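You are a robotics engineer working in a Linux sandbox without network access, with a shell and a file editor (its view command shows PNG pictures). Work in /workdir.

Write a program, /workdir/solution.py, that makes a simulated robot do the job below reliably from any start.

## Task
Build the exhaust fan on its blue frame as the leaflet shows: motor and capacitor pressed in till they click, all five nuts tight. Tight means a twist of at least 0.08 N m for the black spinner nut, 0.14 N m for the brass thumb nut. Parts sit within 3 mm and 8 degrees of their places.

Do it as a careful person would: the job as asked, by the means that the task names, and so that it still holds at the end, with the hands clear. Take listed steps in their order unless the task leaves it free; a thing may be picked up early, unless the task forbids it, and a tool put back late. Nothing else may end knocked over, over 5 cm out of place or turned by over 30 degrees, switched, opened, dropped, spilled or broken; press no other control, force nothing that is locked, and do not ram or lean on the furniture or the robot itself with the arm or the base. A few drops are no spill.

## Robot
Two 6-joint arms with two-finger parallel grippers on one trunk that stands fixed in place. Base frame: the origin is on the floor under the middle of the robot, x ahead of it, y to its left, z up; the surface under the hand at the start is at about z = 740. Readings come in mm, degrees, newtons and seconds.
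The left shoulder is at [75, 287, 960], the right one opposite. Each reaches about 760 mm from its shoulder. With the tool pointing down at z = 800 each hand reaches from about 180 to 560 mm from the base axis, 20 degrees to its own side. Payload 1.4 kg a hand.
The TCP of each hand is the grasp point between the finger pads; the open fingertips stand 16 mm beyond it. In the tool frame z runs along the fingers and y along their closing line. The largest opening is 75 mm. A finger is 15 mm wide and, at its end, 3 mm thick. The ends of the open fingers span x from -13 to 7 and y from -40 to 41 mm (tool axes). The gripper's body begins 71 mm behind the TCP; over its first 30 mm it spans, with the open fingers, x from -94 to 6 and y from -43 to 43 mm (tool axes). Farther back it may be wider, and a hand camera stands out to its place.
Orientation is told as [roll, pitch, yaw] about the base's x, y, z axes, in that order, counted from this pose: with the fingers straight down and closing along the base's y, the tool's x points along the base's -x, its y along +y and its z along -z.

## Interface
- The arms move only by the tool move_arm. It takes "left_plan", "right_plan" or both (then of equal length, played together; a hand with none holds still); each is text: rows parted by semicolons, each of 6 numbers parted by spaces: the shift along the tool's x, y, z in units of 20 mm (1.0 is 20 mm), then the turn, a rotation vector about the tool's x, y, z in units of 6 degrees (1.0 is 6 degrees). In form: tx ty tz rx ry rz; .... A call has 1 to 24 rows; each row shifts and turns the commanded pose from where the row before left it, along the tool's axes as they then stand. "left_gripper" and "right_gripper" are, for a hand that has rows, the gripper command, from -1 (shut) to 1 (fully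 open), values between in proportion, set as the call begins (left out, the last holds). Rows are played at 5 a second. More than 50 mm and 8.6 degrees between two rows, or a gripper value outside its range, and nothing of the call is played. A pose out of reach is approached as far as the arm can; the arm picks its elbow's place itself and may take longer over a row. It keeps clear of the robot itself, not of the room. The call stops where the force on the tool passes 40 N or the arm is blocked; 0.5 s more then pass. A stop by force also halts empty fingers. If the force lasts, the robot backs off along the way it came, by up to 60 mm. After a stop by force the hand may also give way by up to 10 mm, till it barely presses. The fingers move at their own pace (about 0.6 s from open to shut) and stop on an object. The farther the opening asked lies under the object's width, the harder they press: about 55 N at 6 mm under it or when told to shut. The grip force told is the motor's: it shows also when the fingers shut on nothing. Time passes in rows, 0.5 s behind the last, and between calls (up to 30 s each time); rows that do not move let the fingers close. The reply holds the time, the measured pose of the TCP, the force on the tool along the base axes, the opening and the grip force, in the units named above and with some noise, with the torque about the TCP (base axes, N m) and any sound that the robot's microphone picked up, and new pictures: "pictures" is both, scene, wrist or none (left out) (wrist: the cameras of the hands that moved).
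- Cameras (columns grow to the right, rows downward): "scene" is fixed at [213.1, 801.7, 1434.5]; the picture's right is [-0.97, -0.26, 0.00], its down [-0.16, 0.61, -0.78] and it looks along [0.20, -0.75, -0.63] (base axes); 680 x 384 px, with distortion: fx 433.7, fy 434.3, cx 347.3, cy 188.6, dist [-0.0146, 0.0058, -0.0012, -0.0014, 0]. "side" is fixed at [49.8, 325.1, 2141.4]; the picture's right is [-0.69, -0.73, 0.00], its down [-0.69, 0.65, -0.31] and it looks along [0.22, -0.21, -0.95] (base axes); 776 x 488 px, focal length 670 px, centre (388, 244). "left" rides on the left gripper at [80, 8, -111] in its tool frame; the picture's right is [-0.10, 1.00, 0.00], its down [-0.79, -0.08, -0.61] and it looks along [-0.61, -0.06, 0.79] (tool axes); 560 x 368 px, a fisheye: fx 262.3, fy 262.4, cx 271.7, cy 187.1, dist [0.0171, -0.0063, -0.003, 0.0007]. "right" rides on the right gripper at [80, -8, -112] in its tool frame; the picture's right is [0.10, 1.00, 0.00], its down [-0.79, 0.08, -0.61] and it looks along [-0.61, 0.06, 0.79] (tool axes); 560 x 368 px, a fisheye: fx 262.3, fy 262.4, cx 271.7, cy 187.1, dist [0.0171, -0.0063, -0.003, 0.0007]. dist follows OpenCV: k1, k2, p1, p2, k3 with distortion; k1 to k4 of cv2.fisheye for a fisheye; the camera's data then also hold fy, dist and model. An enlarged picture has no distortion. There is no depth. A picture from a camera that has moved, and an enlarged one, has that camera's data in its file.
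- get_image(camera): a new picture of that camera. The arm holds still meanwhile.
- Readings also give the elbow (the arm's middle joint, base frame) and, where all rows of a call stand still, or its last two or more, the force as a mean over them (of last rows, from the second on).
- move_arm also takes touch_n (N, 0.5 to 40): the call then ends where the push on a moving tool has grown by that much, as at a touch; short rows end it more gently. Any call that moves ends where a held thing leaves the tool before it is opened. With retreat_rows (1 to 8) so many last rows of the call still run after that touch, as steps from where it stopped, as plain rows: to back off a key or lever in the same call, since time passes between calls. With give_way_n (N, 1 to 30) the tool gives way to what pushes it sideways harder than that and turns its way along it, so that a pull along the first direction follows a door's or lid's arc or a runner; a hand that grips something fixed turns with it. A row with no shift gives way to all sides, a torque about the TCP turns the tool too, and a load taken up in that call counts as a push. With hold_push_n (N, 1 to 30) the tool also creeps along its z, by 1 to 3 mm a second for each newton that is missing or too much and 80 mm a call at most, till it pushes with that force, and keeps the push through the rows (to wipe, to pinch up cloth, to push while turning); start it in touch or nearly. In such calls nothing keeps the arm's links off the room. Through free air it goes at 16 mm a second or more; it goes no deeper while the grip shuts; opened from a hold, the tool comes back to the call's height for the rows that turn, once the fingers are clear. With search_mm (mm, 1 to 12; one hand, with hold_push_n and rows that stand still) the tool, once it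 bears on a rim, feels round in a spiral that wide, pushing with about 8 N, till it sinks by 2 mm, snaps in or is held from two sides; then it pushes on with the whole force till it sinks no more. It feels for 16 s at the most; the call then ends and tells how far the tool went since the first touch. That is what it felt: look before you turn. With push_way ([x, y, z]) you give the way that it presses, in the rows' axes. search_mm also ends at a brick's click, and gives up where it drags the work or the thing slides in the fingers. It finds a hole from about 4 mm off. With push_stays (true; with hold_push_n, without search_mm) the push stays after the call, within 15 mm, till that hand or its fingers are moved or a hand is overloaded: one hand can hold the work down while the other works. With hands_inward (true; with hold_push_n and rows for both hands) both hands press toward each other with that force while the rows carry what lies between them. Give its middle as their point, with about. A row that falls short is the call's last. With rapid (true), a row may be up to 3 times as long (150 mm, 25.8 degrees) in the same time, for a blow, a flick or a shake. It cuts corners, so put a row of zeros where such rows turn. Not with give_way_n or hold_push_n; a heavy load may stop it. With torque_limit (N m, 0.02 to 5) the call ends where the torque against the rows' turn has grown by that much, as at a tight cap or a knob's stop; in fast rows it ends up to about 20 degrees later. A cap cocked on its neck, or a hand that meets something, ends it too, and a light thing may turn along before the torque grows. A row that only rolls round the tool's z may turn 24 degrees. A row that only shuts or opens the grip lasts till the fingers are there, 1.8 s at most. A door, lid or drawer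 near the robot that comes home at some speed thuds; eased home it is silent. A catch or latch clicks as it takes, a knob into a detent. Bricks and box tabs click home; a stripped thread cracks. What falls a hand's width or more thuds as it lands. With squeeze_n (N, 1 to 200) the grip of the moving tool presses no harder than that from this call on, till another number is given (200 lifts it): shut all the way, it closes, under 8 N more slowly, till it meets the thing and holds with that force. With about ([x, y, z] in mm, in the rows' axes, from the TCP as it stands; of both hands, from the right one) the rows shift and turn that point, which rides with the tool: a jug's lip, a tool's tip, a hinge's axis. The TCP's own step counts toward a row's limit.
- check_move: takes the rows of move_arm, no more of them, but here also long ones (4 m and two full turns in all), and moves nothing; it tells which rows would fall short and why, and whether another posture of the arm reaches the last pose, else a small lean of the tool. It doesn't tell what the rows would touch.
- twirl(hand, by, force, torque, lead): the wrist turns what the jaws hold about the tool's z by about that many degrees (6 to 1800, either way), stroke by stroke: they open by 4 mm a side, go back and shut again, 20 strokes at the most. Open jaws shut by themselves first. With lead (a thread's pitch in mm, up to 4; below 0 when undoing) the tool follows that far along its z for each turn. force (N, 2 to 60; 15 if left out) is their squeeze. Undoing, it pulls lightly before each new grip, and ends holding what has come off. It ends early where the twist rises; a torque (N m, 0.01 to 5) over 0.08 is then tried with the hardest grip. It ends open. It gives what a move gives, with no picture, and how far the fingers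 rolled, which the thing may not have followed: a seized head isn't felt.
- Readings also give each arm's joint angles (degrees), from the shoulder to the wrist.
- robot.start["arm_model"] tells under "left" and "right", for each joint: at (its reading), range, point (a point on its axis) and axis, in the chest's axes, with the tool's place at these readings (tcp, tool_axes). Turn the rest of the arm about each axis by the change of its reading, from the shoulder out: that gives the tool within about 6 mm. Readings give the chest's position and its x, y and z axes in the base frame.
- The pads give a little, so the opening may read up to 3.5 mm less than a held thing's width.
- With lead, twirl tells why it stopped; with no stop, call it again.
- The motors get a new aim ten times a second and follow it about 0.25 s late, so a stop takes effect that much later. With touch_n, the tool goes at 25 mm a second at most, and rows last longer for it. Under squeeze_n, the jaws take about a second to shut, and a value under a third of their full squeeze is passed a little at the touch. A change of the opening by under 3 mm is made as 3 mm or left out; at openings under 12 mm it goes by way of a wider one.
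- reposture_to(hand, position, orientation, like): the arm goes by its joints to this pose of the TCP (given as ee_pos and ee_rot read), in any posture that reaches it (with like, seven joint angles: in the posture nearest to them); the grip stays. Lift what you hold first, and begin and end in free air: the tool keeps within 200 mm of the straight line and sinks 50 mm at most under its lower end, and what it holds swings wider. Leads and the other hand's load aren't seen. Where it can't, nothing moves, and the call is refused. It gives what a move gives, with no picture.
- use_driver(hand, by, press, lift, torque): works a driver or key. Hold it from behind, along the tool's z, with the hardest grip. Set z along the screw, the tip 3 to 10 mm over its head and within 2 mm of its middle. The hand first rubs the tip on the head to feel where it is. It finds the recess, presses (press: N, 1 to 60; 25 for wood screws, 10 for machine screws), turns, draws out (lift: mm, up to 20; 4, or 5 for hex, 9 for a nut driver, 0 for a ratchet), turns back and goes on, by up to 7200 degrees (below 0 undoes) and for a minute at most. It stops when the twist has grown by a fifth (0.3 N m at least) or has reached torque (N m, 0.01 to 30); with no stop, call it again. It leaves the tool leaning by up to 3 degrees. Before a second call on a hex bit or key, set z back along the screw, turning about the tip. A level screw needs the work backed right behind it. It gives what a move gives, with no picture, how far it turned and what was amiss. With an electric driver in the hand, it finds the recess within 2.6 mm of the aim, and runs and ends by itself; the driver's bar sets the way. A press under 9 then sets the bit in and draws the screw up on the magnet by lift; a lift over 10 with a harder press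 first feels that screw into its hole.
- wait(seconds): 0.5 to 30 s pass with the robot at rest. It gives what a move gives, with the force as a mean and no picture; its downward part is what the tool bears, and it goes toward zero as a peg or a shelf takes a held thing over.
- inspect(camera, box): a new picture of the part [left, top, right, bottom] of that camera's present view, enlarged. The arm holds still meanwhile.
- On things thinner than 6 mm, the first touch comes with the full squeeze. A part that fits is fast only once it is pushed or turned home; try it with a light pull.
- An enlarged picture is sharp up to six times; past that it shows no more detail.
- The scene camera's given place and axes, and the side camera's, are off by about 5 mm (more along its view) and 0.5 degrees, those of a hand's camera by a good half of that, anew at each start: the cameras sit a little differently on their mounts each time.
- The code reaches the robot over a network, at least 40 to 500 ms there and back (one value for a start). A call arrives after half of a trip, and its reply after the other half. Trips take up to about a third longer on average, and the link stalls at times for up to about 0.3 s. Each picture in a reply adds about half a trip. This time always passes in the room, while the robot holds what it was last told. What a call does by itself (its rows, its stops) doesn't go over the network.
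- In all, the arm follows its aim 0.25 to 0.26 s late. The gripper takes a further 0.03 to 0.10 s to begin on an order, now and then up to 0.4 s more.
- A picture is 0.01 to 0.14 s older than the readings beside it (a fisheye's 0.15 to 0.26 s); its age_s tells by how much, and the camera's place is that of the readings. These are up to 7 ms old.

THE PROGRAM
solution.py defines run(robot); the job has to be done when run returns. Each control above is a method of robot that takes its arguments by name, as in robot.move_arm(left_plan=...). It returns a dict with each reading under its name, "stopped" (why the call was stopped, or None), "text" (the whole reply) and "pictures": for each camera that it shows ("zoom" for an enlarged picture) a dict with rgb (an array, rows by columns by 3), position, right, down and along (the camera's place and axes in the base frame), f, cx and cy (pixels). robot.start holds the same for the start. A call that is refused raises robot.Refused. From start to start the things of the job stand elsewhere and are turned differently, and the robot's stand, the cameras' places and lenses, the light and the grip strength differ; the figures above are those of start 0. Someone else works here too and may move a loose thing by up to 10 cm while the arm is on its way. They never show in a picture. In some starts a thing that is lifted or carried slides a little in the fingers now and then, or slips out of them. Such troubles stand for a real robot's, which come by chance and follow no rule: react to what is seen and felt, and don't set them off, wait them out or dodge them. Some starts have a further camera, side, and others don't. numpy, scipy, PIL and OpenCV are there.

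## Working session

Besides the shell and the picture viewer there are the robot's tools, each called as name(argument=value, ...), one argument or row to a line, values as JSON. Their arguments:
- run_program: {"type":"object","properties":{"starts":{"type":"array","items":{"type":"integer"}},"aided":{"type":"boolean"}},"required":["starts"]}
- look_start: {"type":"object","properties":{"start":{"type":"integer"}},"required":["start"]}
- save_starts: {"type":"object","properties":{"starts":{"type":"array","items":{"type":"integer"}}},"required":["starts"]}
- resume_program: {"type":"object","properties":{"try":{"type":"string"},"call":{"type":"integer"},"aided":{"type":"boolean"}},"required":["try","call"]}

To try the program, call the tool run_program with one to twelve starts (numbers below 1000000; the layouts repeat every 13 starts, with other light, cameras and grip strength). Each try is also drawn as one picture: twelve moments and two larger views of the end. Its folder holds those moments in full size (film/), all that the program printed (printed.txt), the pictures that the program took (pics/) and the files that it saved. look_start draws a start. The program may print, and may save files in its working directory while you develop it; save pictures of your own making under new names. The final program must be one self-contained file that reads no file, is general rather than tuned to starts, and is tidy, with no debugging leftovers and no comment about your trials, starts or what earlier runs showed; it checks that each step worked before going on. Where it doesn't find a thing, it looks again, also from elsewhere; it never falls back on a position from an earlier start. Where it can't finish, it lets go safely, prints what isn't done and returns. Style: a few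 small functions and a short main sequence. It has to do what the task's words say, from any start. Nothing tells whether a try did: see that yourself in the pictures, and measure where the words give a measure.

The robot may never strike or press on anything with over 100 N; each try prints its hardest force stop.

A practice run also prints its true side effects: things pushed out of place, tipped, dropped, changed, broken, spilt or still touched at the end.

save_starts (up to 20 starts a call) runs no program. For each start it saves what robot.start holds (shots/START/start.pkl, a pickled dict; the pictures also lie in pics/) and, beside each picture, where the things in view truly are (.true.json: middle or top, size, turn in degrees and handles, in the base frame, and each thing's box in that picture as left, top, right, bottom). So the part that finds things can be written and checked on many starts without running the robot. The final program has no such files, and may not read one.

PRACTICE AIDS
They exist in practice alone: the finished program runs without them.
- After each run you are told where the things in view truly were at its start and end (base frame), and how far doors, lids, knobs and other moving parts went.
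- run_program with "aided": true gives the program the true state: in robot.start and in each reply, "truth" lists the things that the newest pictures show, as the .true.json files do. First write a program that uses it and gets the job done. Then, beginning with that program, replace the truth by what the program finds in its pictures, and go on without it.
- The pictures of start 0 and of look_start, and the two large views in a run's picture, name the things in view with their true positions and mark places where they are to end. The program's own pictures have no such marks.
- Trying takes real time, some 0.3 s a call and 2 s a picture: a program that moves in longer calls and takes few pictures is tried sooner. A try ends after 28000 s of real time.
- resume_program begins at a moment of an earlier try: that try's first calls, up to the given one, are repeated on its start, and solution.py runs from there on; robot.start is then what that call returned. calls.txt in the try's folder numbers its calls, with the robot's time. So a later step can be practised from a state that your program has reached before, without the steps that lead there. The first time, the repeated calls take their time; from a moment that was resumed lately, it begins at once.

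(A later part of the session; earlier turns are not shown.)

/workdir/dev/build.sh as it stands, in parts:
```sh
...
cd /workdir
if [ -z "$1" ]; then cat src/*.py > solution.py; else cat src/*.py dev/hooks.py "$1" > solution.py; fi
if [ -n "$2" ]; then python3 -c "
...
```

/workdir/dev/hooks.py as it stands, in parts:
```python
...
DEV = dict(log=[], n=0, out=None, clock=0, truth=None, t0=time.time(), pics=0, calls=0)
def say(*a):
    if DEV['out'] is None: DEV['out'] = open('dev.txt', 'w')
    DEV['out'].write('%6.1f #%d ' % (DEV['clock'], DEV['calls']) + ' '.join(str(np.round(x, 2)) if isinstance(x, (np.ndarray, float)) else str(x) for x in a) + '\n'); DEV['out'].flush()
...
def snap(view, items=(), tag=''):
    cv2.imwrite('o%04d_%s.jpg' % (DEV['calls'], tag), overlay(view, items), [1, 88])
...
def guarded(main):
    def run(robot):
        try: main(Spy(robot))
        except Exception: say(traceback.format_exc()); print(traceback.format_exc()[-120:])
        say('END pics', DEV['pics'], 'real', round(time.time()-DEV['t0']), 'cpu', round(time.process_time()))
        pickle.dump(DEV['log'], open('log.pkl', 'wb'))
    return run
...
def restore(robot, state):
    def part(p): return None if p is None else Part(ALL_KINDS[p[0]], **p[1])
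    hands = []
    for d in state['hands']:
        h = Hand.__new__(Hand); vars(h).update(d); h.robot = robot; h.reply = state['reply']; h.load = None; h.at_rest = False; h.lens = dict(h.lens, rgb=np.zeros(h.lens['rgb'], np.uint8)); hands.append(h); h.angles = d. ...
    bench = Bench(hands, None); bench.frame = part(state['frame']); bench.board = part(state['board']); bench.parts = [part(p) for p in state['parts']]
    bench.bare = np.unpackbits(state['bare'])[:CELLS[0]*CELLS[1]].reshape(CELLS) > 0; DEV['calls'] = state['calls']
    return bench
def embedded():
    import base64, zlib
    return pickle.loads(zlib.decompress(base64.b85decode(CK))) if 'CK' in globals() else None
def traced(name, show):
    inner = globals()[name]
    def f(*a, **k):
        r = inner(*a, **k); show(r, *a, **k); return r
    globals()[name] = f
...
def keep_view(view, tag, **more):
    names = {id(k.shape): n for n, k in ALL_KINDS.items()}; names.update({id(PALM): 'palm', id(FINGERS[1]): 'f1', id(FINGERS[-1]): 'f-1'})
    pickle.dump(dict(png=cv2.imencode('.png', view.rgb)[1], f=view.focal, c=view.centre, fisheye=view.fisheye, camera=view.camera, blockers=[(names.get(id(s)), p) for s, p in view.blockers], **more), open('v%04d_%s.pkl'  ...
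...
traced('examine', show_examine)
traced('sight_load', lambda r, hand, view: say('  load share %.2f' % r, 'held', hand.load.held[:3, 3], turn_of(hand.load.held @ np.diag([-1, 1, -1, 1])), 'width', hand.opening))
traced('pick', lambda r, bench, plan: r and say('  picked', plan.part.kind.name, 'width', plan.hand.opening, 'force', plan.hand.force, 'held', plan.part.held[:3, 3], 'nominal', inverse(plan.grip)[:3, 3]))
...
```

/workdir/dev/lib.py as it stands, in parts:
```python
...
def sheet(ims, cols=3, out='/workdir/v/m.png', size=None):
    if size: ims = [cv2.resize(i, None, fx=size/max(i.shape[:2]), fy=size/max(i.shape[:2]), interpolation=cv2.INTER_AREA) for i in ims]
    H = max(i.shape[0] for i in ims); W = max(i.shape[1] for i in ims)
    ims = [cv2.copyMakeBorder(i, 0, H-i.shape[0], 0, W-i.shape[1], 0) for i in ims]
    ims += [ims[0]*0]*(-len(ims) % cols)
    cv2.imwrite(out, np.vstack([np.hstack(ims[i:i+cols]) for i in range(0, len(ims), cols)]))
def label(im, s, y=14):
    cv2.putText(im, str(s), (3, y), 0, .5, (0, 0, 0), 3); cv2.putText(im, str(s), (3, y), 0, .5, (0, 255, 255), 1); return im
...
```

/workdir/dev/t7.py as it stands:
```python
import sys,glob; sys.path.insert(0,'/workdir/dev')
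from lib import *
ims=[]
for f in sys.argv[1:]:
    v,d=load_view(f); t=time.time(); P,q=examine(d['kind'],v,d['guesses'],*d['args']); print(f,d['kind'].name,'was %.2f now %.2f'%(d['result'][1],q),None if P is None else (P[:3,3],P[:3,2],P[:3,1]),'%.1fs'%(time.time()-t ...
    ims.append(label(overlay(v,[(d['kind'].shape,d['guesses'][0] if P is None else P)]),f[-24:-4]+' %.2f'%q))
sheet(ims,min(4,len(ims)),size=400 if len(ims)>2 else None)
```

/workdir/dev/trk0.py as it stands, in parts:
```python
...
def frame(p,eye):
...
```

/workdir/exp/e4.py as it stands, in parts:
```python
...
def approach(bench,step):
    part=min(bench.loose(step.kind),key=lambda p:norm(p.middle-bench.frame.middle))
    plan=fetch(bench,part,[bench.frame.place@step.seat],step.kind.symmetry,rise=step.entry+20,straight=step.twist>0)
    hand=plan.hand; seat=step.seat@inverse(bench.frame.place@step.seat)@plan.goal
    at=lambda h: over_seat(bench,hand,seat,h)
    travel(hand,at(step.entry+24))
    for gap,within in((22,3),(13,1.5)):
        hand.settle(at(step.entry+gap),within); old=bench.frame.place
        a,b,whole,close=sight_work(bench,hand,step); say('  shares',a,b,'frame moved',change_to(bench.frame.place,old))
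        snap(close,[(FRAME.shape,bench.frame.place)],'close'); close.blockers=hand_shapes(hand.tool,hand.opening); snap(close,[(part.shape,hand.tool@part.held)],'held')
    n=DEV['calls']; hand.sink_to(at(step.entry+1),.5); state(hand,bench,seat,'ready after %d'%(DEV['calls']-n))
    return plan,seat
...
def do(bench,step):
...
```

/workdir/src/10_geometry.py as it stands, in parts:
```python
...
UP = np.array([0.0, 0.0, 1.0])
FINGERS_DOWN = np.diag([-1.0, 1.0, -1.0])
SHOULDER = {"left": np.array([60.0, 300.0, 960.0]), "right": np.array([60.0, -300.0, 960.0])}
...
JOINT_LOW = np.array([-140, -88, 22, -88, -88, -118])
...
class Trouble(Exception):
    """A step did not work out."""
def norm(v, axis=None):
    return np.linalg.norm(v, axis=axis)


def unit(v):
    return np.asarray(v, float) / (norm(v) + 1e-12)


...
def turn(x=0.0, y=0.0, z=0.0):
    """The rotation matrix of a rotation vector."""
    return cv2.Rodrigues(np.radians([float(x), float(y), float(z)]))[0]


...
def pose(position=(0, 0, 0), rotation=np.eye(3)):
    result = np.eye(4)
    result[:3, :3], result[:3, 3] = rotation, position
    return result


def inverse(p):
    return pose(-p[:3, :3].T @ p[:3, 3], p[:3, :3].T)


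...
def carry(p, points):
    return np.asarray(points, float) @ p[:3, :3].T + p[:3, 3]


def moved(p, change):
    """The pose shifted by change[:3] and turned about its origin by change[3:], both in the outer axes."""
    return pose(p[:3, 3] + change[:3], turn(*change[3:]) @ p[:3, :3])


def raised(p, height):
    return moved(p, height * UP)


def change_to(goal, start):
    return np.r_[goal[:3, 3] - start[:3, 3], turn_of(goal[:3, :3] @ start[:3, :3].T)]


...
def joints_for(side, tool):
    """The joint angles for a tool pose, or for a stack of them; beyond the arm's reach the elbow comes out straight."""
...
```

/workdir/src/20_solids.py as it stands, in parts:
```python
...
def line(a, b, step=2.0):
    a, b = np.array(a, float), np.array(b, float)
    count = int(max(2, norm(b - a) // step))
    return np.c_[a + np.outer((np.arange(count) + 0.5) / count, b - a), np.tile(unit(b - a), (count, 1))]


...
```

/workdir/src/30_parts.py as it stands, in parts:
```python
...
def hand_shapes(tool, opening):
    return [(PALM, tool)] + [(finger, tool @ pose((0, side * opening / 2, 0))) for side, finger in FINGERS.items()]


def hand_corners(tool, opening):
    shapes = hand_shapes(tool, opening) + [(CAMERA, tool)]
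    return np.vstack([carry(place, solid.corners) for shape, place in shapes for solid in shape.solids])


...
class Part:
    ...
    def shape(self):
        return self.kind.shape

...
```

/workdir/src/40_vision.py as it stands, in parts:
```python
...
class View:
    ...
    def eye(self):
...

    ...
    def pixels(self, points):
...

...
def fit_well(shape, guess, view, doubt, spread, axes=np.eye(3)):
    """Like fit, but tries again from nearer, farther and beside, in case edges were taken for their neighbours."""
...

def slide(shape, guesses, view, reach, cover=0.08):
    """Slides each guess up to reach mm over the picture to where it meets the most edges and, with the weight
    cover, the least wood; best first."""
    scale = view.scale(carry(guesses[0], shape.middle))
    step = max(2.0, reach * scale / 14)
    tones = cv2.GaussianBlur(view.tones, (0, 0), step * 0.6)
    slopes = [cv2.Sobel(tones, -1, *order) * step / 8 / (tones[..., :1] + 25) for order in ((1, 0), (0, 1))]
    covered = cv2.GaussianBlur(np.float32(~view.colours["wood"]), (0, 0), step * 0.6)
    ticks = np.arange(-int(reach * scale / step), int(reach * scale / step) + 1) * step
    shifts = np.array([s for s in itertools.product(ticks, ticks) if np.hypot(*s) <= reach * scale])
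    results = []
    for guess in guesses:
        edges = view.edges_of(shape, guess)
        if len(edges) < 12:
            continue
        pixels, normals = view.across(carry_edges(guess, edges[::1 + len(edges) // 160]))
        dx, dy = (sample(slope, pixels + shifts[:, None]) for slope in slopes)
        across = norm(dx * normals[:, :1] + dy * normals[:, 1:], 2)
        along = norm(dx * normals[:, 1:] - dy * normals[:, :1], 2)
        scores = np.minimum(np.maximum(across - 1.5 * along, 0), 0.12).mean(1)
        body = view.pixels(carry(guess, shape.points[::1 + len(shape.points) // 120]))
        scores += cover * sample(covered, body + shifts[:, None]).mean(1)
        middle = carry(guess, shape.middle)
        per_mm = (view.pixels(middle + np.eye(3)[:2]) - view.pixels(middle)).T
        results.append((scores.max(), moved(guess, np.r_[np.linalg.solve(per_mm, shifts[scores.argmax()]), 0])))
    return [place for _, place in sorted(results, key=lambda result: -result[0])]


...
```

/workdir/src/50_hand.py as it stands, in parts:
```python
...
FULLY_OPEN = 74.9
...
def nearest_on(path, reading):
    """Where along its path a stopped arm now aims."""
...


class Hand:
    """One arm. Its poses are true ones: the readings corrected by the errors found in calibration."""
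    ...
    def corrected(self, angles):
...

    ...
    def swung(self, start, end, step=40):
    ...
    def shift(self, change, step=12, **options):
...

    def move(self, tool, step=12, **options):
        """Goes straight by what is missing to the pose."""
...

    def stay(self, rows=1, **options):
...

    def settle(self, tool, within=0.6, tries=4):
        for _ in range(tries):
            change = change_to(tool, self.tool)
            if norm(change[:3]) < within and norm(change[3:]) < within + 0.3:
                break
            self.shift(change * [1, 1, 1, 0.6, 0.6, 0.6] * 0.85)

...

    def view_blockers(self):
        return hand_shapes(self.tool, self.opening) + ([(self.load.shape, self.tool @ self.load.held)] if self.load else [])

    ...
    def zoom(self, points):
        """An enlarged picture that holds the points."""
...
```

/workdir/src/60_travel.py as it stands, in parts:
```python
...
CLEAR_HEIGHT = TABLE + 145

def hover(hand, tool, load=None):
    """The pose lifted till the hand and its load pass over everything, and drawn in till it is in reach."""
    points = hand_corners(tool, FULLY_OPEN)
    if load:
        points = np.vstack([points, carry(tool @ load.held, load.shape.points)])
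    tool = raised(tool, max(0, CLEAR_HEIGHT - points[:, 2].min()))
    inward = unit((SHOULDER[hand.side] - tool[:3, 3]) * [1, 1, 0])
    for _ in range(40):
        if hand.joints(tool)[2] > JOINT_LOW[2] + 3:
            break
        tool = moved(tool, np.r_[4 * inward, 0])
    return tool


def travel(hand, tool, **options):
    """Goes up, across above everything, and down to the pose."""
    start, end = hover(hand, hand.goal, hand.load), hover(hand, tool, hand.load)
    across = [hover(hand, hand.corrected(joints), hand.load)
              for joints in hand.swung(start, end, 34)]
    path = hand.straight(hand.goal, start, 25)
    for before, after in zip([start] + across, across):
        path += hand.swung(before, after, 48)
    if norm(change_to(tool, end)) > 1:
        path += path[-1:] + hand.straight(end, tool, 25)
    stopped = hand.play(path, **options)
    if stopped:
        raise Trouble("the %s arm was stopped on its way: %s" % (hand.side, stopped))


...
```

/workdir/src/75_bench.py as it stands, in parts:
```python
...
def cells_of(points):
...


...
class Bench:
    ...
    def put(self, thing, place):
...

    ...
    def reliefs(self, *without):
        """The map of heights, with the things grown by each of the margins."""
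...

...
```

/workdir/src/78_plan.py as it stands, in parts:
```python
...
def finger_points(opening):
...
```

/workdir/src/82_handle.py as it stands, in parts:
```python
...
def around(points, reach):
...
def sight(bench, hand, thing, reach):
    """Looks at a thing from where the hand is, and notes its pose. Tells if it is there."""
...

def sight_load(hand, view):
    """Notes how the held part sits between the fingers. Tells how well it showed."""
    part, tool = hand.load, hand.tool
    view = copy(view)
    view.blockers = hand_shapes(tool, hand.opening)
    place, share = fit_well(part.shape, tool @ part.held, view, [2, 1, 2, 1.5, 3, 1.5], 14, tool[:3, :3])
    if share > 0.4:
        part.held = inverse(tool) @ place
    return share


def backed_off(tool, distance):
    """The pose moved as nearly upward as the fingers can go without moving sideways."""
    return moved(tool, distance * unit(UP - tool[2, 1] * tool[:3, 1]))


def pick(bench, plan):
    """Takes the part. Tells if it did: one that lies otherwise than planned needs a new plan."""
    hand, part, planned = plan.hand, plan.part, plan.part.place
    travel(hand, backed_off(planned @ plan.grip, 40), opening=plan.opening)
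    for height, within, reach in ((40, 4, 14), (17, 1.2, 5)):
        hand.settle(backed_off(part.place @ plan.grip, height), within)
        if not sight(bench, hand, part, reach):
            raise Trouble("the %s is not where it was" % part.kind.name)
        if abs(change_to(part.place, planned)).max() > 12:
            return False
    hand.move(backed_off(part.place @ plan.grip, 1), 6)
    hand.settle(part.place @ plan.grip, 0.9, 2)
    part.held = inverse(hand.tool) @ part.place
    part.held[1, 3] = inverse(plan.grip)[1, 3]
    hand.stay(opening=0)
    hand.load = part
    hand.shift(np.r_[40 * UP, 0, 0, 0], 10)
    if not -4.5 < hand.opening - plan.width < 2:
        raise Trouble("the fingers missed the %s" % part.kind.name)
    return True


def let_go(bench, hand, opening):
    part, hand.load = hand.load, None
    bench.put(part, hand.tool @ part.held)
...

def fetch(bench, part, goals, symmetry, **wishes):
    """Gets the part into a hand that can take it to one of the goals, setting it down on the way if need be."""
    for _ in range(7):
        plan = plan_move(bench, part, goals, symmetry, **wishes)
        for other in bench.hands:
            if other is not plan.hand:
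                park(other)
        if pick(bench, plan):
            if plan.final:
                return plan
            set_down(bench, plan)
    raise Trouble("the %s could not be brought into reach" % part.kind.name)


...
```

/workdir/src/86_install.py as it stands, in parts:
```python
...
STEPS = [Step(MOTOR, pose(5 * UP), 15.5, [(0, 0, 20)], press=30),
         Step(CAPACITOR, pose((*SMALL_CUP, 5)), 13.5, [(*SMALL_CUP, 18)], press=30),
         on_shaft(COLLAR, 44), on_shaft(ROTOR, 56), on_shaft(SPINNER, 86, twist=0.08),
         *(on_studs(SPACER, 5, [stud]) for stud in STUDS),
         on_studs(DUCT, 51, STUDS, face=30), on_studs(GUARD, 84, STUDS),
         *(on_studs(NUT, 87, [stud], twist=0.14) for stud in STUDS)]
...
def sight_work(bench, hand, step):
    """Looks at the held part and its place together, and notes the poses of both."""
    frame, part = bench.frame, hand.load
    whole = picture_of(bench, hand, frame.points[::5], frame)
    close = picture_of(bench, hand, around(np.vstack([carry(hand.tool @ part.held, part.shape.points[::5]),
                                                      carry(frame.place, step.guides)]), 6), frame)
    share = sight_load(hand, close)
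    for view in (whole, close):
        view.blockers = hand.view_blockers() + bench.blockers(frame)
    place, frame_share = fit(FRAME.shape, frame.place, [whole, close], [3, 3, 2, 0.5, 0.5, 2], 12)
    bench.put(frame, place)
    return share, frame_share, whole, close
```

View /workdir/v/m.png

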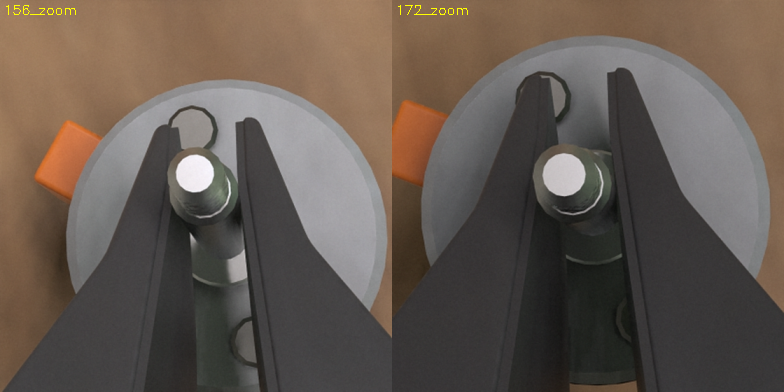

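```bash
cd /workdir && cat > dev/joints.py <<'E'
import sys,glob; sys.path.insert(0,'/workdir/dev')
from lib import *
def rd(r,s):
    a,b,c=r[s+'_ee_rot']; return pose(r[s+'_ee_pos'],turn(z=c)@turn(y=b)@turn(x=a)@FINGERS_DOWN)
def series(run,ck=None):
    L=pickle.load(open(f'runs/{run}/log.pkl','rb')); out=[]
    st=pickle.load(open(ck,'rb')); aim={h['side']:h['aim'] for h in st['hands']}; last={s:joints_for(s,rd(st['reply'],s)) for s in aim}
    for n,k,r,p in L:
        if n!='move_arm': continue
        s='left' if 'left_plan' in k else 'right'; rows=np.array([[float(v) for v in q.split()] for q in k[s+'_plan'].split(';')]); path=[aim[s]]
        for w in rows: path.append(path[-1]@pose(w[:3]*20,turn(*w[3:]*6)))
        aim[s]=nearest_on(path,rd(r,s)) if r['stopped'] else path[-1]
        c0,c1=joints_for(s,path[0]),joints_for(s,aim[s]); q=joints_for(s,rd(r,s))
        out.append((s,len(rows),c1-c0,q-last[s],q-c1,last[s]-c0,bool(r['stopped']),c1-joints_for(s,path[-2]))); last[s]=q
    return out
if __name__=='__main__':
    D=series('017_start0','runs/012_start0/ck_107_frame.pkl')
    ims=[]
    for j in range(6):
        im=np.full((300,400,3),255,np.uint8); cv2.line(im,(200,0),(200,300),(180,)*3); cv2.line(im,(0,150),(400,150),(180,)*3); cv2.line(im,(50,300),(350,0),(220,)*3)
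        for s,n,dc,dq,e1,e0,stop,_ in D:
            if n<=2 and not stop and abs(dc).max()>0: cv2.circle(im,(int(200+dc[j]*100),int(150-dq[j]*100)),2,(0,0,255) if s=='left' else (255,0,0),-1)
        ims.append(label(im,'J%d dcmd vs dq, 100px/deg'%(j+1)))
    sheet(ims,3)
    for s,n,dc,dq,e1,e0,stop,_ in D[:24]: print(s[0],n,'dc',dc.clip(-9,9),'e',e1)
E
python3 dev/joints.py
```

```text
l 24 dc [ 9.   9.  -9.  -5.6 -9.   9. ] e [-0.05 -1.02  1.2   1.09  0.62 -0.38]
l 1 dc [ 0.11  1.57 -2.67  0.4  -0.38  0.24] e [-0.06 -0.71  0.82 -0.68  0.71 -0.35]
l 1 dc [ 0.05 -1.28  2.83 -0.95 -0.22  0.1 ] e [ 0.02 -0.15  1.14 -0.19  0.52 -0.44]
l 1 dc [-0.03  0.31 -2.08  1.35 -0.    0.08] e [ 0.01 -0.41  0.91 -1.17  0.41 -0.38]
l 1 dc [-0.02 -0.75  2.23 -0.83  0.05  0.02] e [-0.03 -0.35  1.45 -0.1   0.45 -0.48]
l 2 dc [ 0.39  6.76 -9.    4.74 -1.15 -0.36] e [-0.07 -1.25  2.08 -1.98  0.65 -0.14]
l 1 dc [ 0.26  0.68  0.33  0.39 -0.72 -0.32] e [-0.04 -1.16  1.81 -1.48  0.57  0.12]
l 1 dc [ 0.08  1.26 -2.41  1.66 -0.29 -0.36] e [-0.05 -1.1   1.7  -1.61  0.51  0.48]
l 1 dc [ 0.04  0.34 -0.69  0.7  -0.12 -0.35] e [-0.12 -1.22  1.78 -1.46  0.61  0.82]
l 11 dc [-1.64 -9.    9.   -9.    4.59  1.66] e [-0.14 -0.84  0.61  1.76 -0.29 -0.41]
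l 1 dc [ 0.04  1.44 -2.21 -0.05  0.17  0.29] e [-0.17 -0.63  0.6   0.05 -0.22 -0.58]
l 1 dc [ 0.01 -0.92  1.95 -0.67  0.07  0.2 ] e [-0.08  0.19  0.21  0.1  -0.3  -0.59]
l 1 dc [ 0.01 -0.52 -0.15  0.6   0.07  0.1 ] e [-0.05  0.64 -0.36 -0.17 -0.44 -0.55]
l 11 dc [ 2.59  3.45 -5.64  2.94 -8.51 -3.48] e [ 0.17  0.37 -1.39  2.08  0.23  0.7 ]
l 2 dc [-0.26  2.27  0.77 -2.9  -0.11 -0.38] e [ 0.16  0.06 -0.8   1.22  0.35  0.46]
l 1 dc [-0.25  0.73 -0.69 -0.07 -0.11 -0.07] e [ 0.15 -0.35  0.37  0.33  0.31  0.43]
l 1 dc [-0.03  0.48 -1.13  0.76 -0.1   0.09] e [ 0.12 -0.72  1.18 -0.4   0.39  0.3 ]
l 3 dc [-0.39 -1.48  7.64 -8.66  2.24  1.54] e [ 0.06  0.34  0.22  0.76 -0.8  -0.54]
l 1 dc [ 0.2   0.02 -0.97  0.35  0.59  0.67] e [-0.05  0.21 -0.66  0.35 -0.48 -0.22]
l 1 dc [ 0.1  -0.7   2.53 -1.46  0.19  0.06] e [-0.05  0.2   0.42  0.6  -0.59 -0.27]
l 1 dc [0. 0. 0. 0. 0. 0.] e [ 0.03  0.14  0.58 -0.44 -0.2  -0.29]
l 5 dc [-0.   -4.04 -1.35  5.4   0.   -0.  ] e [ 0.08  0.95  0.25  0.69  0.26 -0.14]
l 24 dc [ 9.   -9.    9.    9.   -5.76 -9.  ] e [ 0.07  0.89 -0.33  0.    2.74  1.93]
l 10 dc [ 3.94  5.99  9.   -9.   -1.21 -9.  ] e [-0.07 -0.02  0.37  0.47  2.69  0.41]
```

View /workdir/v/m.png

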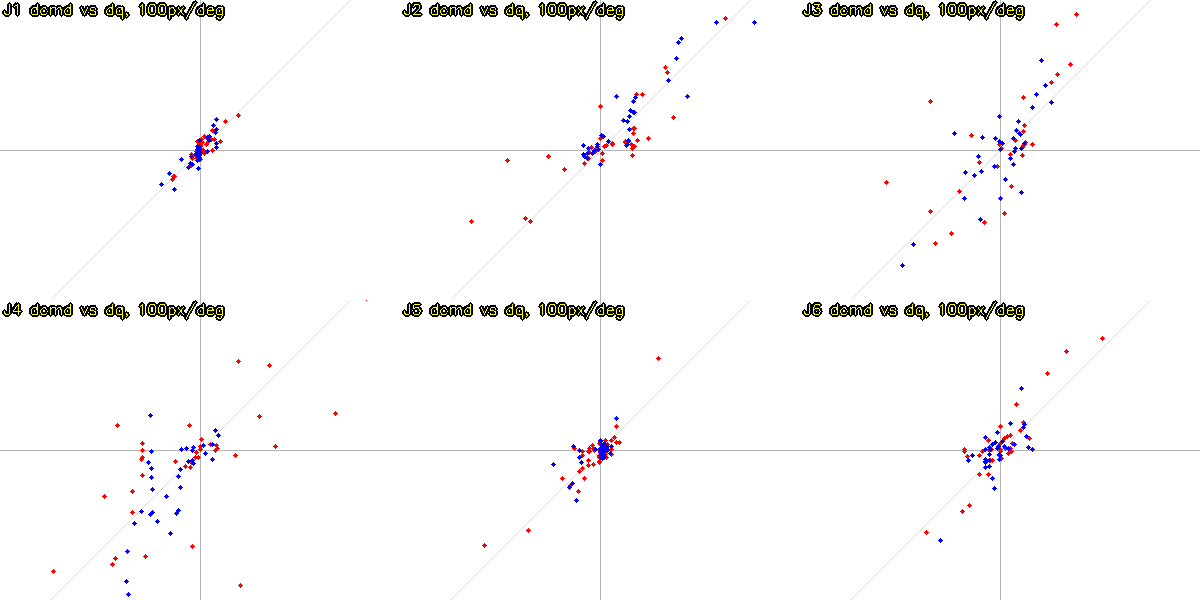

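```bash
cd /workdir && python3 - <<'E'
p='src/50_hand.py'; s=open(p).read()
a=s.index('    def settle'); b=s.index('    def view_blockers')
s=s[:a]+'''    def nudge(self, change):
        self.shift(change)
        if norm(change_to(self.aim, self.reading)[:3]) > 18:
            raise Trouble("something is in the way of the %s hand" % self.side)

    def settle(self, tool, within, tries=4):
        gain, before = 0.9, np.zeros(6)
        for _ in range(tries):
            change = change_to(tool, self.tool)
            if norm(change[:3]) < within and norm(change[3:]) < within + 0.3:
                break
            gain *= 0.6 if change[:3] @ before[:3] < 0 else 1
            self.nudge(change * [1, 1, 1, 0.6, 0.6, 0.6] * gain)
            before = change

    def sink_to(self, tool, within, way=UP, tries=10):
        """Comes down to just above the pose in ever shorter steps: joints that keep sliding one way stick less."""
        for _ in range(tries):
            change = change_to(tool, self.tool)
            height = -change[:3] @ way
            aside = change[:3] + height * way
            if norm(aside) < within and -0.8 < height < 2:
                break
            self.nudge(np.r_[0.6 * aside - 0.5 * height * way, 0.5 * change[3:]])

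'''+s[b:]
open(p,'w').write(s)

p='src/40_vision.py'; s=open(p).read()
s=s.replace('''def slide(shape, guesses, view, reach, cover=0.08):
    """Slides each guess up to reach mm over the picture to where it meets the most edges and, with the weight
    cover, the least wood; best first."""''','''def slide(shape, guesses, view, reach, cover=0.08, ways=np.eye(3)[:2]):
    """Slides each guess along the two ways, by up to reach mm, to where it meets the most edges and, with the weight
    cover, the least wood; best first."""''')
s=s.replace('''view.pixels(middle + np.eye(3)[:2])''','''view.pixels(middle + ways)''')
s=s.replace('''moved(guess, np.r_[np.linalg.solve(per_mm, shifts[scores.argmax()]), 0])''','''moved(guess, np.linalg.solve(per_mm, shifts[scores.argmax()]) @ ways)''')
open(p,'w').write(s)

p='src/60_travel.py'; s=open(p).read()
a=s.index('def hover'); b=s.index('def travel')
s=s[:a]+'''def within_reach(hand, tool):
    inward = unit((SHOULDER[hand.side] - tool[:3, 3]) * [1, 1, 0])
    for _ in range(40):
        if hand.joints(tool)[2] > JOINT_LOW[2] + 3:
            break
        tool = moved(tool, 4 * inward)
    return tool


def hover(hand, tool):
    """The pose lifted till the hand and its load pass over everything."""
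    points = hand_corners(tool, FULLY_OPEN)
    if hand.load:
        points = np.vstack([points, carry(tool @ hand.load.held, hand.load.shape.points)])
    return within_reach(hand, raised(tool, max(0, CLEAR_HEIGHT - points[:, 2].min())))


'''+s[b:]
s=s.replace('''hover(hand, hand.goal, hand.load), hover(hand, tool, hand.load)''','''hover(hand, hand.goal), hover(hand, tool)''')
s=s.replace('''[hover(hand, hand.corrected(joints), hand.load)
              for joints in hand.swung(start, end, 34)]''','''[hover(hand, hand.corrected(joints)) for joints in hand.swung(start, end, 34)]''')
open(p,'w').write(s)

p='src/10_geometry.py'; s=open(p).read()
s=s.replace('''    """The pose shifted by change[:3] and turned about its origin by change[3:], both in the outer axes."""''','''    """The pose shifted by change[:3] and turned about its origin by change[3:], if given, in the outer axes."""''')
open(p,'w').write(s)

p='src/82_handle.py'; s=open(p).read()
a=s.index('def sight_load'); b=s.index('def fetch')
s=s[:a]+'''def sight_load(hand, view):
    """Notes how the held part sits between the fingers; it may have slid or swung. Tells how well it showed."""
    part, tool = hand.load, hand.tool
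    view = copy(view)
    view.blockers = hand_shapes(tool, hand.opening)
    doubt, axes = [2, 1, 2, 1.5, 3, 1.5], tool[:3, :3]
    place, share = fit_well(part.shape, tool @ part.held, view, doubt, 14, axes)
    if share < 0.55:
        ray = unit(hand.mount[:3, 3] * [-1, 0, -1])
        guesses = [tool @ pose(depth * ray, turn(y=swing)) @ part.held
                   for depth in range(-8, 21, 4) for swing in range(-36, 37, 6)]
        for guess in slide(part.shape, guesses, view, 18, ways=view.camera[:3, :2].T)[:5]:
            other, other_share = fit_well(part.shape, guess, view, doubt, 9, axes)
            if other_share > share + 0.05 and abs(change_to(other, place)[:3] @ axes[:, 1]) < 4:
                place, share = other, other_share
    if share > 0.35:
        part.held = inverse(tool) @ place
    return share


def load_points(hand):
    return around(carry(hand.tool @ hand.load.held, hand.load.shape.points[::5]), 10)


def way_out(tool):
    """The direction that is as nearly upward as the fingers can go without moving sideways."""
    return unit(UP - tool[2, 1] * tool[:3, 1])


def backed_off(tool, distance):
    return moved(tool, distance * way_out(tool))


def standing_off(bench, hand, tool, opening):
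    """The pose backed off so far that the fingers meet nothing when the arm arrives a little wide of it."""
    relief = bench.reliefs()[2]
    for distance in range(40, 140, 5):
        fingers = carry(backed_off(tool, distance), finger_points(opening))
        if (fingers[:, 2] - relief[cells_of(fingers)]).min() > 14:
            break
    return within_reach(hand, backed_off(tool, distance))


def pick(bench, plan):
    """Takes the part. Tells if it did: one that lies otherwise than planned needs a new plan."""
    hand, part, planned = plan.hand, plan.part, plan.part.place
    above = standing_off(bench, hand, planned @ plan.grip, plan.opening)
    travel(hand, above, opening=plan.opening)
    for within, reach in ((3, 14), (1.5, 5)):
        hand.settle(above, within)
        if not sight(bench, hand, part, reach):
            raise Trouble("the %s is not where it was" % part.kind.name)
        if abs(change_to(part.place, planned)).max() > 12:
            return False
        above = backed_off(part.place @ plan.grip, 17)
    hand.sink_to(backed_off(part.place @ plan.grip, -0.7), 1, way_out(above), 6)
    part.held = inverse(hand.tool) @ part.place
    part.held[1, 3] = inverse(plan.grip)[1, 3]
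    hand.stay(opening=0)
    hand.load = part
    hand.shift(40 * UP, 10)
    if not -4.5 < hand.opening - plan.width < 2:
        raise Trouble("the fingers missed the %s" % part.kind.name)
    return True


def let_go(bench, hand, opening):
    part, hand.load = hand.load, None
    bench.put(part, hand.tool @ part.held)
    part.held = None
    hand.stay(opening=opening)


def set_down(bench, plan):
    hand, part = plan.hand, plan.part
    travel(hand, raised(plan.goal, 35) @ inverse(part.held))
    sight_load(hand, hand.zoom(load_points(hand)))
    hand.sink_to(raised(plan.goal, 5) @ inverse(part.held), 2, tries=5)
    hand.shift(-14 * UP, 3, touch_n=5)
    let_go(bench, hand, plan.opening)
    bench.put(part, plan.goal)
    hand.move(standing_off(bench, hand, hand.tool, plan.opening), 10)
    if not sight(bench, hand, part, 10):
        raise Trouble("the %s did not stay where it was put" % part.kind.name)


'''+s[b:]
open(p,'w').write(s)
p='src/86_install.py'; s=open(p).read()
s=s.replace('''around(np.vstack([carry(hand.tool @ part.held, part.shape.points[::5]),
                                                      carry(frame.place, step.guides)]), 6), frame)''','''np.vstack([load_points(hand), around(carry(frame.place, step.guides), 6)]), frame)''')
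s=s.replace("    frame, part = bench.frame, hand.load\n","    frame = bench.frame\n")
open(p,'w').write(s)
p='dev/hooks.py'; s=open(p).read()
s=s.replace('''traced('sight_load', lambda r, hand, view: say(''','''def show_load(r, hand, view):
    if r < DEV.get('keep', 0.62): keep_view(view, 'load', kind=hand.load.kind.name, tool=hand.tool, held=hand.load.held, opening=hand.opening, mount=hand.mount)
    if DEV.get('snaps', 1): v = copy(view); v.blockers = hand_shapes(hand.tool, hand.opening); snap(v, [(hand.load.shape, hand.tool @ hand.load.held)], 'load')
traced('sight_load', show_load)
traced('sight_load', lambda r, hand, view: say(''')
s+='''
_sink = Hand.sink_to
def sink_traced(self, tool, *a, **k):
    n = DEV['calls']; _sink(self, tool, *a, **k); say('  sink', DEV['calls'] - n, 'left', change_to(tool, self.tool))
Hand.sink_to = sink_traced
'''
open(p,'w').write(s)
p='exp/e4.py'; s=open(p).read()
s=s.replace("; close.blockers=hand_shapes(hand.tool,hand.opening); snap(close,[(part.shape,hand.tool@part.held)],'held')","")
s=s.replace("travel(hand,at(step.entry+24))","travel(hand,at(step.entry+30))").replace("((22,3),(13,1.5))","((26,4),(13,1.5))")
open(p,'w').write(s)
E
python3 - <<'E'
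import numpy as np
print(np.zeros(3)[3:])
E
cat exp/e4.py > exp/e6.py; cat >> exp/e6.py <<'E'
def main(robot):
    bench=restore(robot,embedded())
    for step in STEPS[:4]: do(bench,step)
run=guarded(main)
E
dev/build.sh exp/e6.py runs/012_start0/ck_107_frame.pkl
```

```text
[]
1611 solution.py
```

resume_program(
  try="012_start0",
  call=107,
  aided=true,
)

```text
start 0: the program ran to its end; ended at 313 s after 104 calls; force stops 0; side effects: none; picture: runs/019_start0/film.png
truly, at the start (base frame, mm): blue exhaust fan frame middle [466.0, 63.0, 791.0], turned -93.0 degrees; yellow shaft collar middle [451.0, -110.0, 746.0], turned -125.0 degrees; small red rotor middle [282.0, 52.0, 755.0], turned -121.0 degrees; cream duct ring middle [375.0, 307.0, 756.0], turned -96.0 degrees; small black guard middle [557.0, 255.0, 759.0], turned 178.0 degrees; long spacer middle [368.0, -85.0, 786.0], turned 90.0 degrees; long spacer middle [368.0, -135.0, 786.0], turned 90.0 degrees; long spacer middle [368.0, -185.0, 786.0], turned 90.0 degrees; long spacer middle [368.0, -235.0, 786.0], turned 90.0 degrees; small grey motor middle [569.0, -94.0, 762.0], turned -175.0 degrees; small round capacitor middle [447.0, -293.0, 750.0], turned -71.0 degrees; black spinner nut middle [346.0, -288.0, 749.0], turned -7.0 degrees; brass thumb nut middle [238.0, -323.0, 747.0], turned 77.0 degrees; brass thumb nut middle [490.0, -210.0, 747.0], turned 107.0 degrees; brass thumb nut middle [286.0, -319.0, 747.0], turned -39.0 degrees; brass thumb nut middle [213.0, -138.0, 747.0], turned -171.0 degrees
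truly, at the end (base frame, mm): blue exhaust fan frame middle [308.0, 51.0, 791.0], turned 0.0 degrees; yellow shaft collar middle [451.0, -110.0, 746.0], turned -125.0 degrees; small red rotor middle [552.0, -273.0, 755.0], turned 10.0 degrees; cream duct ring middle [375.0, 307.0, 756.0], turned -96.0 degrees; small black guard middle [557.0, 255.0, 759.0], turned 178.0 degrees; long spacer middle [368.0, -85.0, 786.0], turned 90.0 degrees; long spacer middle [368.0, -135.0, 786.0], turned 90.0 degrees; long spacer middle [368.0, -185.0, 786.0], turned 90.0 degrees; long spacer middle [368.0, -235.0, 786.0], turned 90.0 degrees; small grey motor middle [308.0, 46.0, 792.0], turned 0.0 degrees; small round capacitor middle [538.0, -161.0, 750.0], turned -150.0 degrees; black spinner nut middle [346.0, -288.0, 749.0], turned -7.0 degrees; brass thumb nut middle [238.0, -323.0, 747.0], turned 77.0 degrees; brass thumb nut middle [490.0, -210.0, 747.0], turned 107.0 degrees; brass thumb nut middle [286.0, -319.0, 747.0], turned -39.0 degrees; brass thumb nut middle [213.0, -138.0, 747.0], turned -171.0 degrees
the %s did not stay where it was put" % part.kind.name)
<run_path>.Trouble: the capacitor did not stay where it was put
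```

```bash
cd /workdir && grep -v "^  File\|^    " runs/019_start0/dev.txt | cut -c1-200 | grep -v STOPPED; python3 dev/t7.py $(ls runs/019_start0/v*_ex.pkl | tail -2)
```

```text
   0.0 #107 PLAN motor left via [571.8 -138.5 763.5|t89.7 b95 y-174.4] -> [470.0 96.0 740.0|t0.0 b0 y40.0] w 7.9 lean 45 -> 45 j [-32.  74.  43.  26. -31.  47.] [ -7.  65.  66.  60. -45. -72.]
 179.3 #112   examine motor mark 0.69 [572.5 -142.1 767.7|t90.4 b95 y-175.6] moved [ 0.7 -3.6  1.5 -1.   4.  -0.2]
 186.8 #117   examine motor mark 0.62 [572.9 -143.5 766.6|t89.9 b95 y-175.1] moved [ 0.4 -1.4  1.5  0.5  0.3 -0.2]
 196.0 #123   sink 6 left [ 4.49 -2.77  7.   -0.52 -1.5  -0.24]
 198.6 #125   picked motor width 7.4 force [ 1.2 -2.  -7.8] held [-44.75  -0.    40.49] nominal [-36.77  -0.    44.07]
 207.6 #129   load share 0.61 held [-52.02   0.2   41.8 ] [-12.57 -43.39  30.58] width 7.4
 213.3 #132   sink 3 left [-0.99 -1.4  -1.73 -0.24 -0.08  0.14]
 219.0 #137   examine motor mark 0.79 [471.7 95.5 738.8|t0.2 b45 y39.8] moved [ 1.7 -0.5 -1.2 -0.1  0.1 -0.2]
 219.0 #137 PLAN motor left final [471.7 95.5 738.8|t0.2 b45 y39.8] -> [299.9 50.2 746.6|t0.3 b82 y-0.1] w 7.9 lean 0 -> 0 j [-21.  50.  74.  54.  -1. -90.] [-39.  30. 108.  41.  -1. -69.]
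 228.0 #141   examine motor mark 0.72 [473.6 96.3 738.7|t0.2 b-78 y39.7] moved [ 1.9  0.8 -1.3  0.3 -0.1 -0.1]
 234.5 #145   examine motor mark 0.56 [472.9 95.4 739.0|t0.1 b59 y39.4] moved [-0.7 -0.9 -1.1 -0.3  0.  -0.3]
 242.6 #151   sink 6 left [-0.08 -1.14  0.58 -0.04  0.01 -0.37]
 245.2 #153   picked motor width 7.4 force [ 1.1  0.3 -6.3] held [ 1.14  0.   58.02] nominal [ 0.   0.  59.3]
 251.7 #159   load share 0.71 held [ 0.92 -0.09 57.98] [-0.01 -0.11 30.46] width 7.4
 251.7 #159   shares 0.71 0.83 frame moved [ 0.89  0.23  0.31 -0.08  0.01  0.09]
 255.0 #164   load share 0.72 held [ 0.91 -0.09 57.94] [-0.05 -0.14 30.51] width 7.4
 255.0 #164   shares 0.72 0.78 frame moved [-1.05  0.36 -1.02 -0.    0.09 -0.17]
 263.6 #174   sink 10 left [ 0.3  -0.64  1.13  0.12 -0.12 -0.01]
 263.6 #174 ready after 10 rel [-0.41  0.53 15.38] [-0.12  0.12  0.01] F [-3.1  2.  -2.2] aim-read [ 1.06 -9.34  8.43] w 7.4 []
 265.0 #175 entered False rel [0.14 0.13 9.8 ] [-0.04  0.22  0.01] F [-0.9  0.4 -0.5] aim-read [ 0.93 -8.39  4.96] w 7.4 []
 266.5 #176 lowered True rel [-0.75 -0.01  1.97] [-0.14  0.4  -0.06] F [ 4.6 -2.7  2.3] aim-read [ 1.51 -8.56  0.13] w 7.4 []
 267.5 #177 push None rel [-1.14 -0.26  0.78] [-0.19  0.49 -0.09] F [ 2.  -0.2  8.9] aim-read [ 2.13 -8.07 -1.7 ] w 7.4 []
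 268.5 #178 push None rel [-1.52 -0.96 -0.55] [-0.5   0.42 -0.1 ] F [ 1.4  0.1 12.7] aim-read [ 2.15 -8.09 -3.43] w 7.4 ['heard: snap']
 269.3 #179 eased rel [-0.51 -1.77  0.37] [-0.63  0.26 -0.1 ] F [-3.6  4.5  2.5] aim-read [ 2.02 -7.66  0.72] w 7.4 []
 273.2 #183 AFTER motor 0.68 0.88 [-0.27 -0.14  0.38  0.01  0.04  0.4 ] [([308.0, 46.0, 792.0], 0, [746.0, 838.0]), ([308.0, 51.0, 791.0], 0, [740.0, 841.0])]
 273.2 #183 CHECKPOINT motor
 273.2 #183 PLAN capacitor right via [418.4 -299.1 749.3|t90.8 b19 y137.1] -> [544.0 -177.3 750.9|t90.8 b120 y-121.7] w 20.3 lean 6 -> 6 j [  3.  54.  78.  53.   0. -17.] [ 25.  61.  62.  56.  -6. -96
 286.9 #188   examine capacitor mark 0.69 [418.7 -299.4 749.3|t91.2 b19 y144.8] moved [ 0.3 -0.4 -1.3 -0.1  0.3 -0.1]
 290.2 #192   examine capacitor mark 0.66 [418.5 -298.7 749.4|t91.3 b19 y146.9] moved [-0.2  0.7 -1.4 -0.   0.1  0. ]
 294.6 #197   sink 5 left [-0.77 -0.28 -1.12 -0.09  0.08 -0.35]
 297.2 #199   picked capacitor width 18.9 force [ 0.7 -0.6 -3.7] held [30.68  0.   15.37] nominal [29.89  0.   14.91]
 303.7 #202   load share 0.60 held [30.94  0.1  14.42] [-0.02 85.08  0.1 ] width 18.9
 307.3 #206   sink 4 left [-0.29 -0.03 -1.54  0.18  0.09  0.06]
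 312.8 #211   examine capacitor mark 0.44 [542.9 -177.9 751.4|t90.5 b120 y-132.8] moved [-1.1 -0.6  0.8  0.3  0.1 -0.2]
 312.8 #211 Traceback (most recent call last):
<run_path>.Trouble: the capacitor did not stay where it was put

 312.8 #211 END pics 15 real 170 cpu 30
runs/019_start0/v0145_ex.pkl motor was 0.56 now 0.56 (array([472.95,  95.44, 739.  ]), array([0., 0., 1.]), array([-0.64,  0.77, -0.  ])) 3.3s
runs/019_start0/v0211_ex.pkl capacitor was 0.44 now 0.44 (array([ 542.86, -177.89,  751.43]), array([-0.5 ,  0.87, -0.01]), array([-0.87, -0.5 ,  0.03])) 0.3s
```

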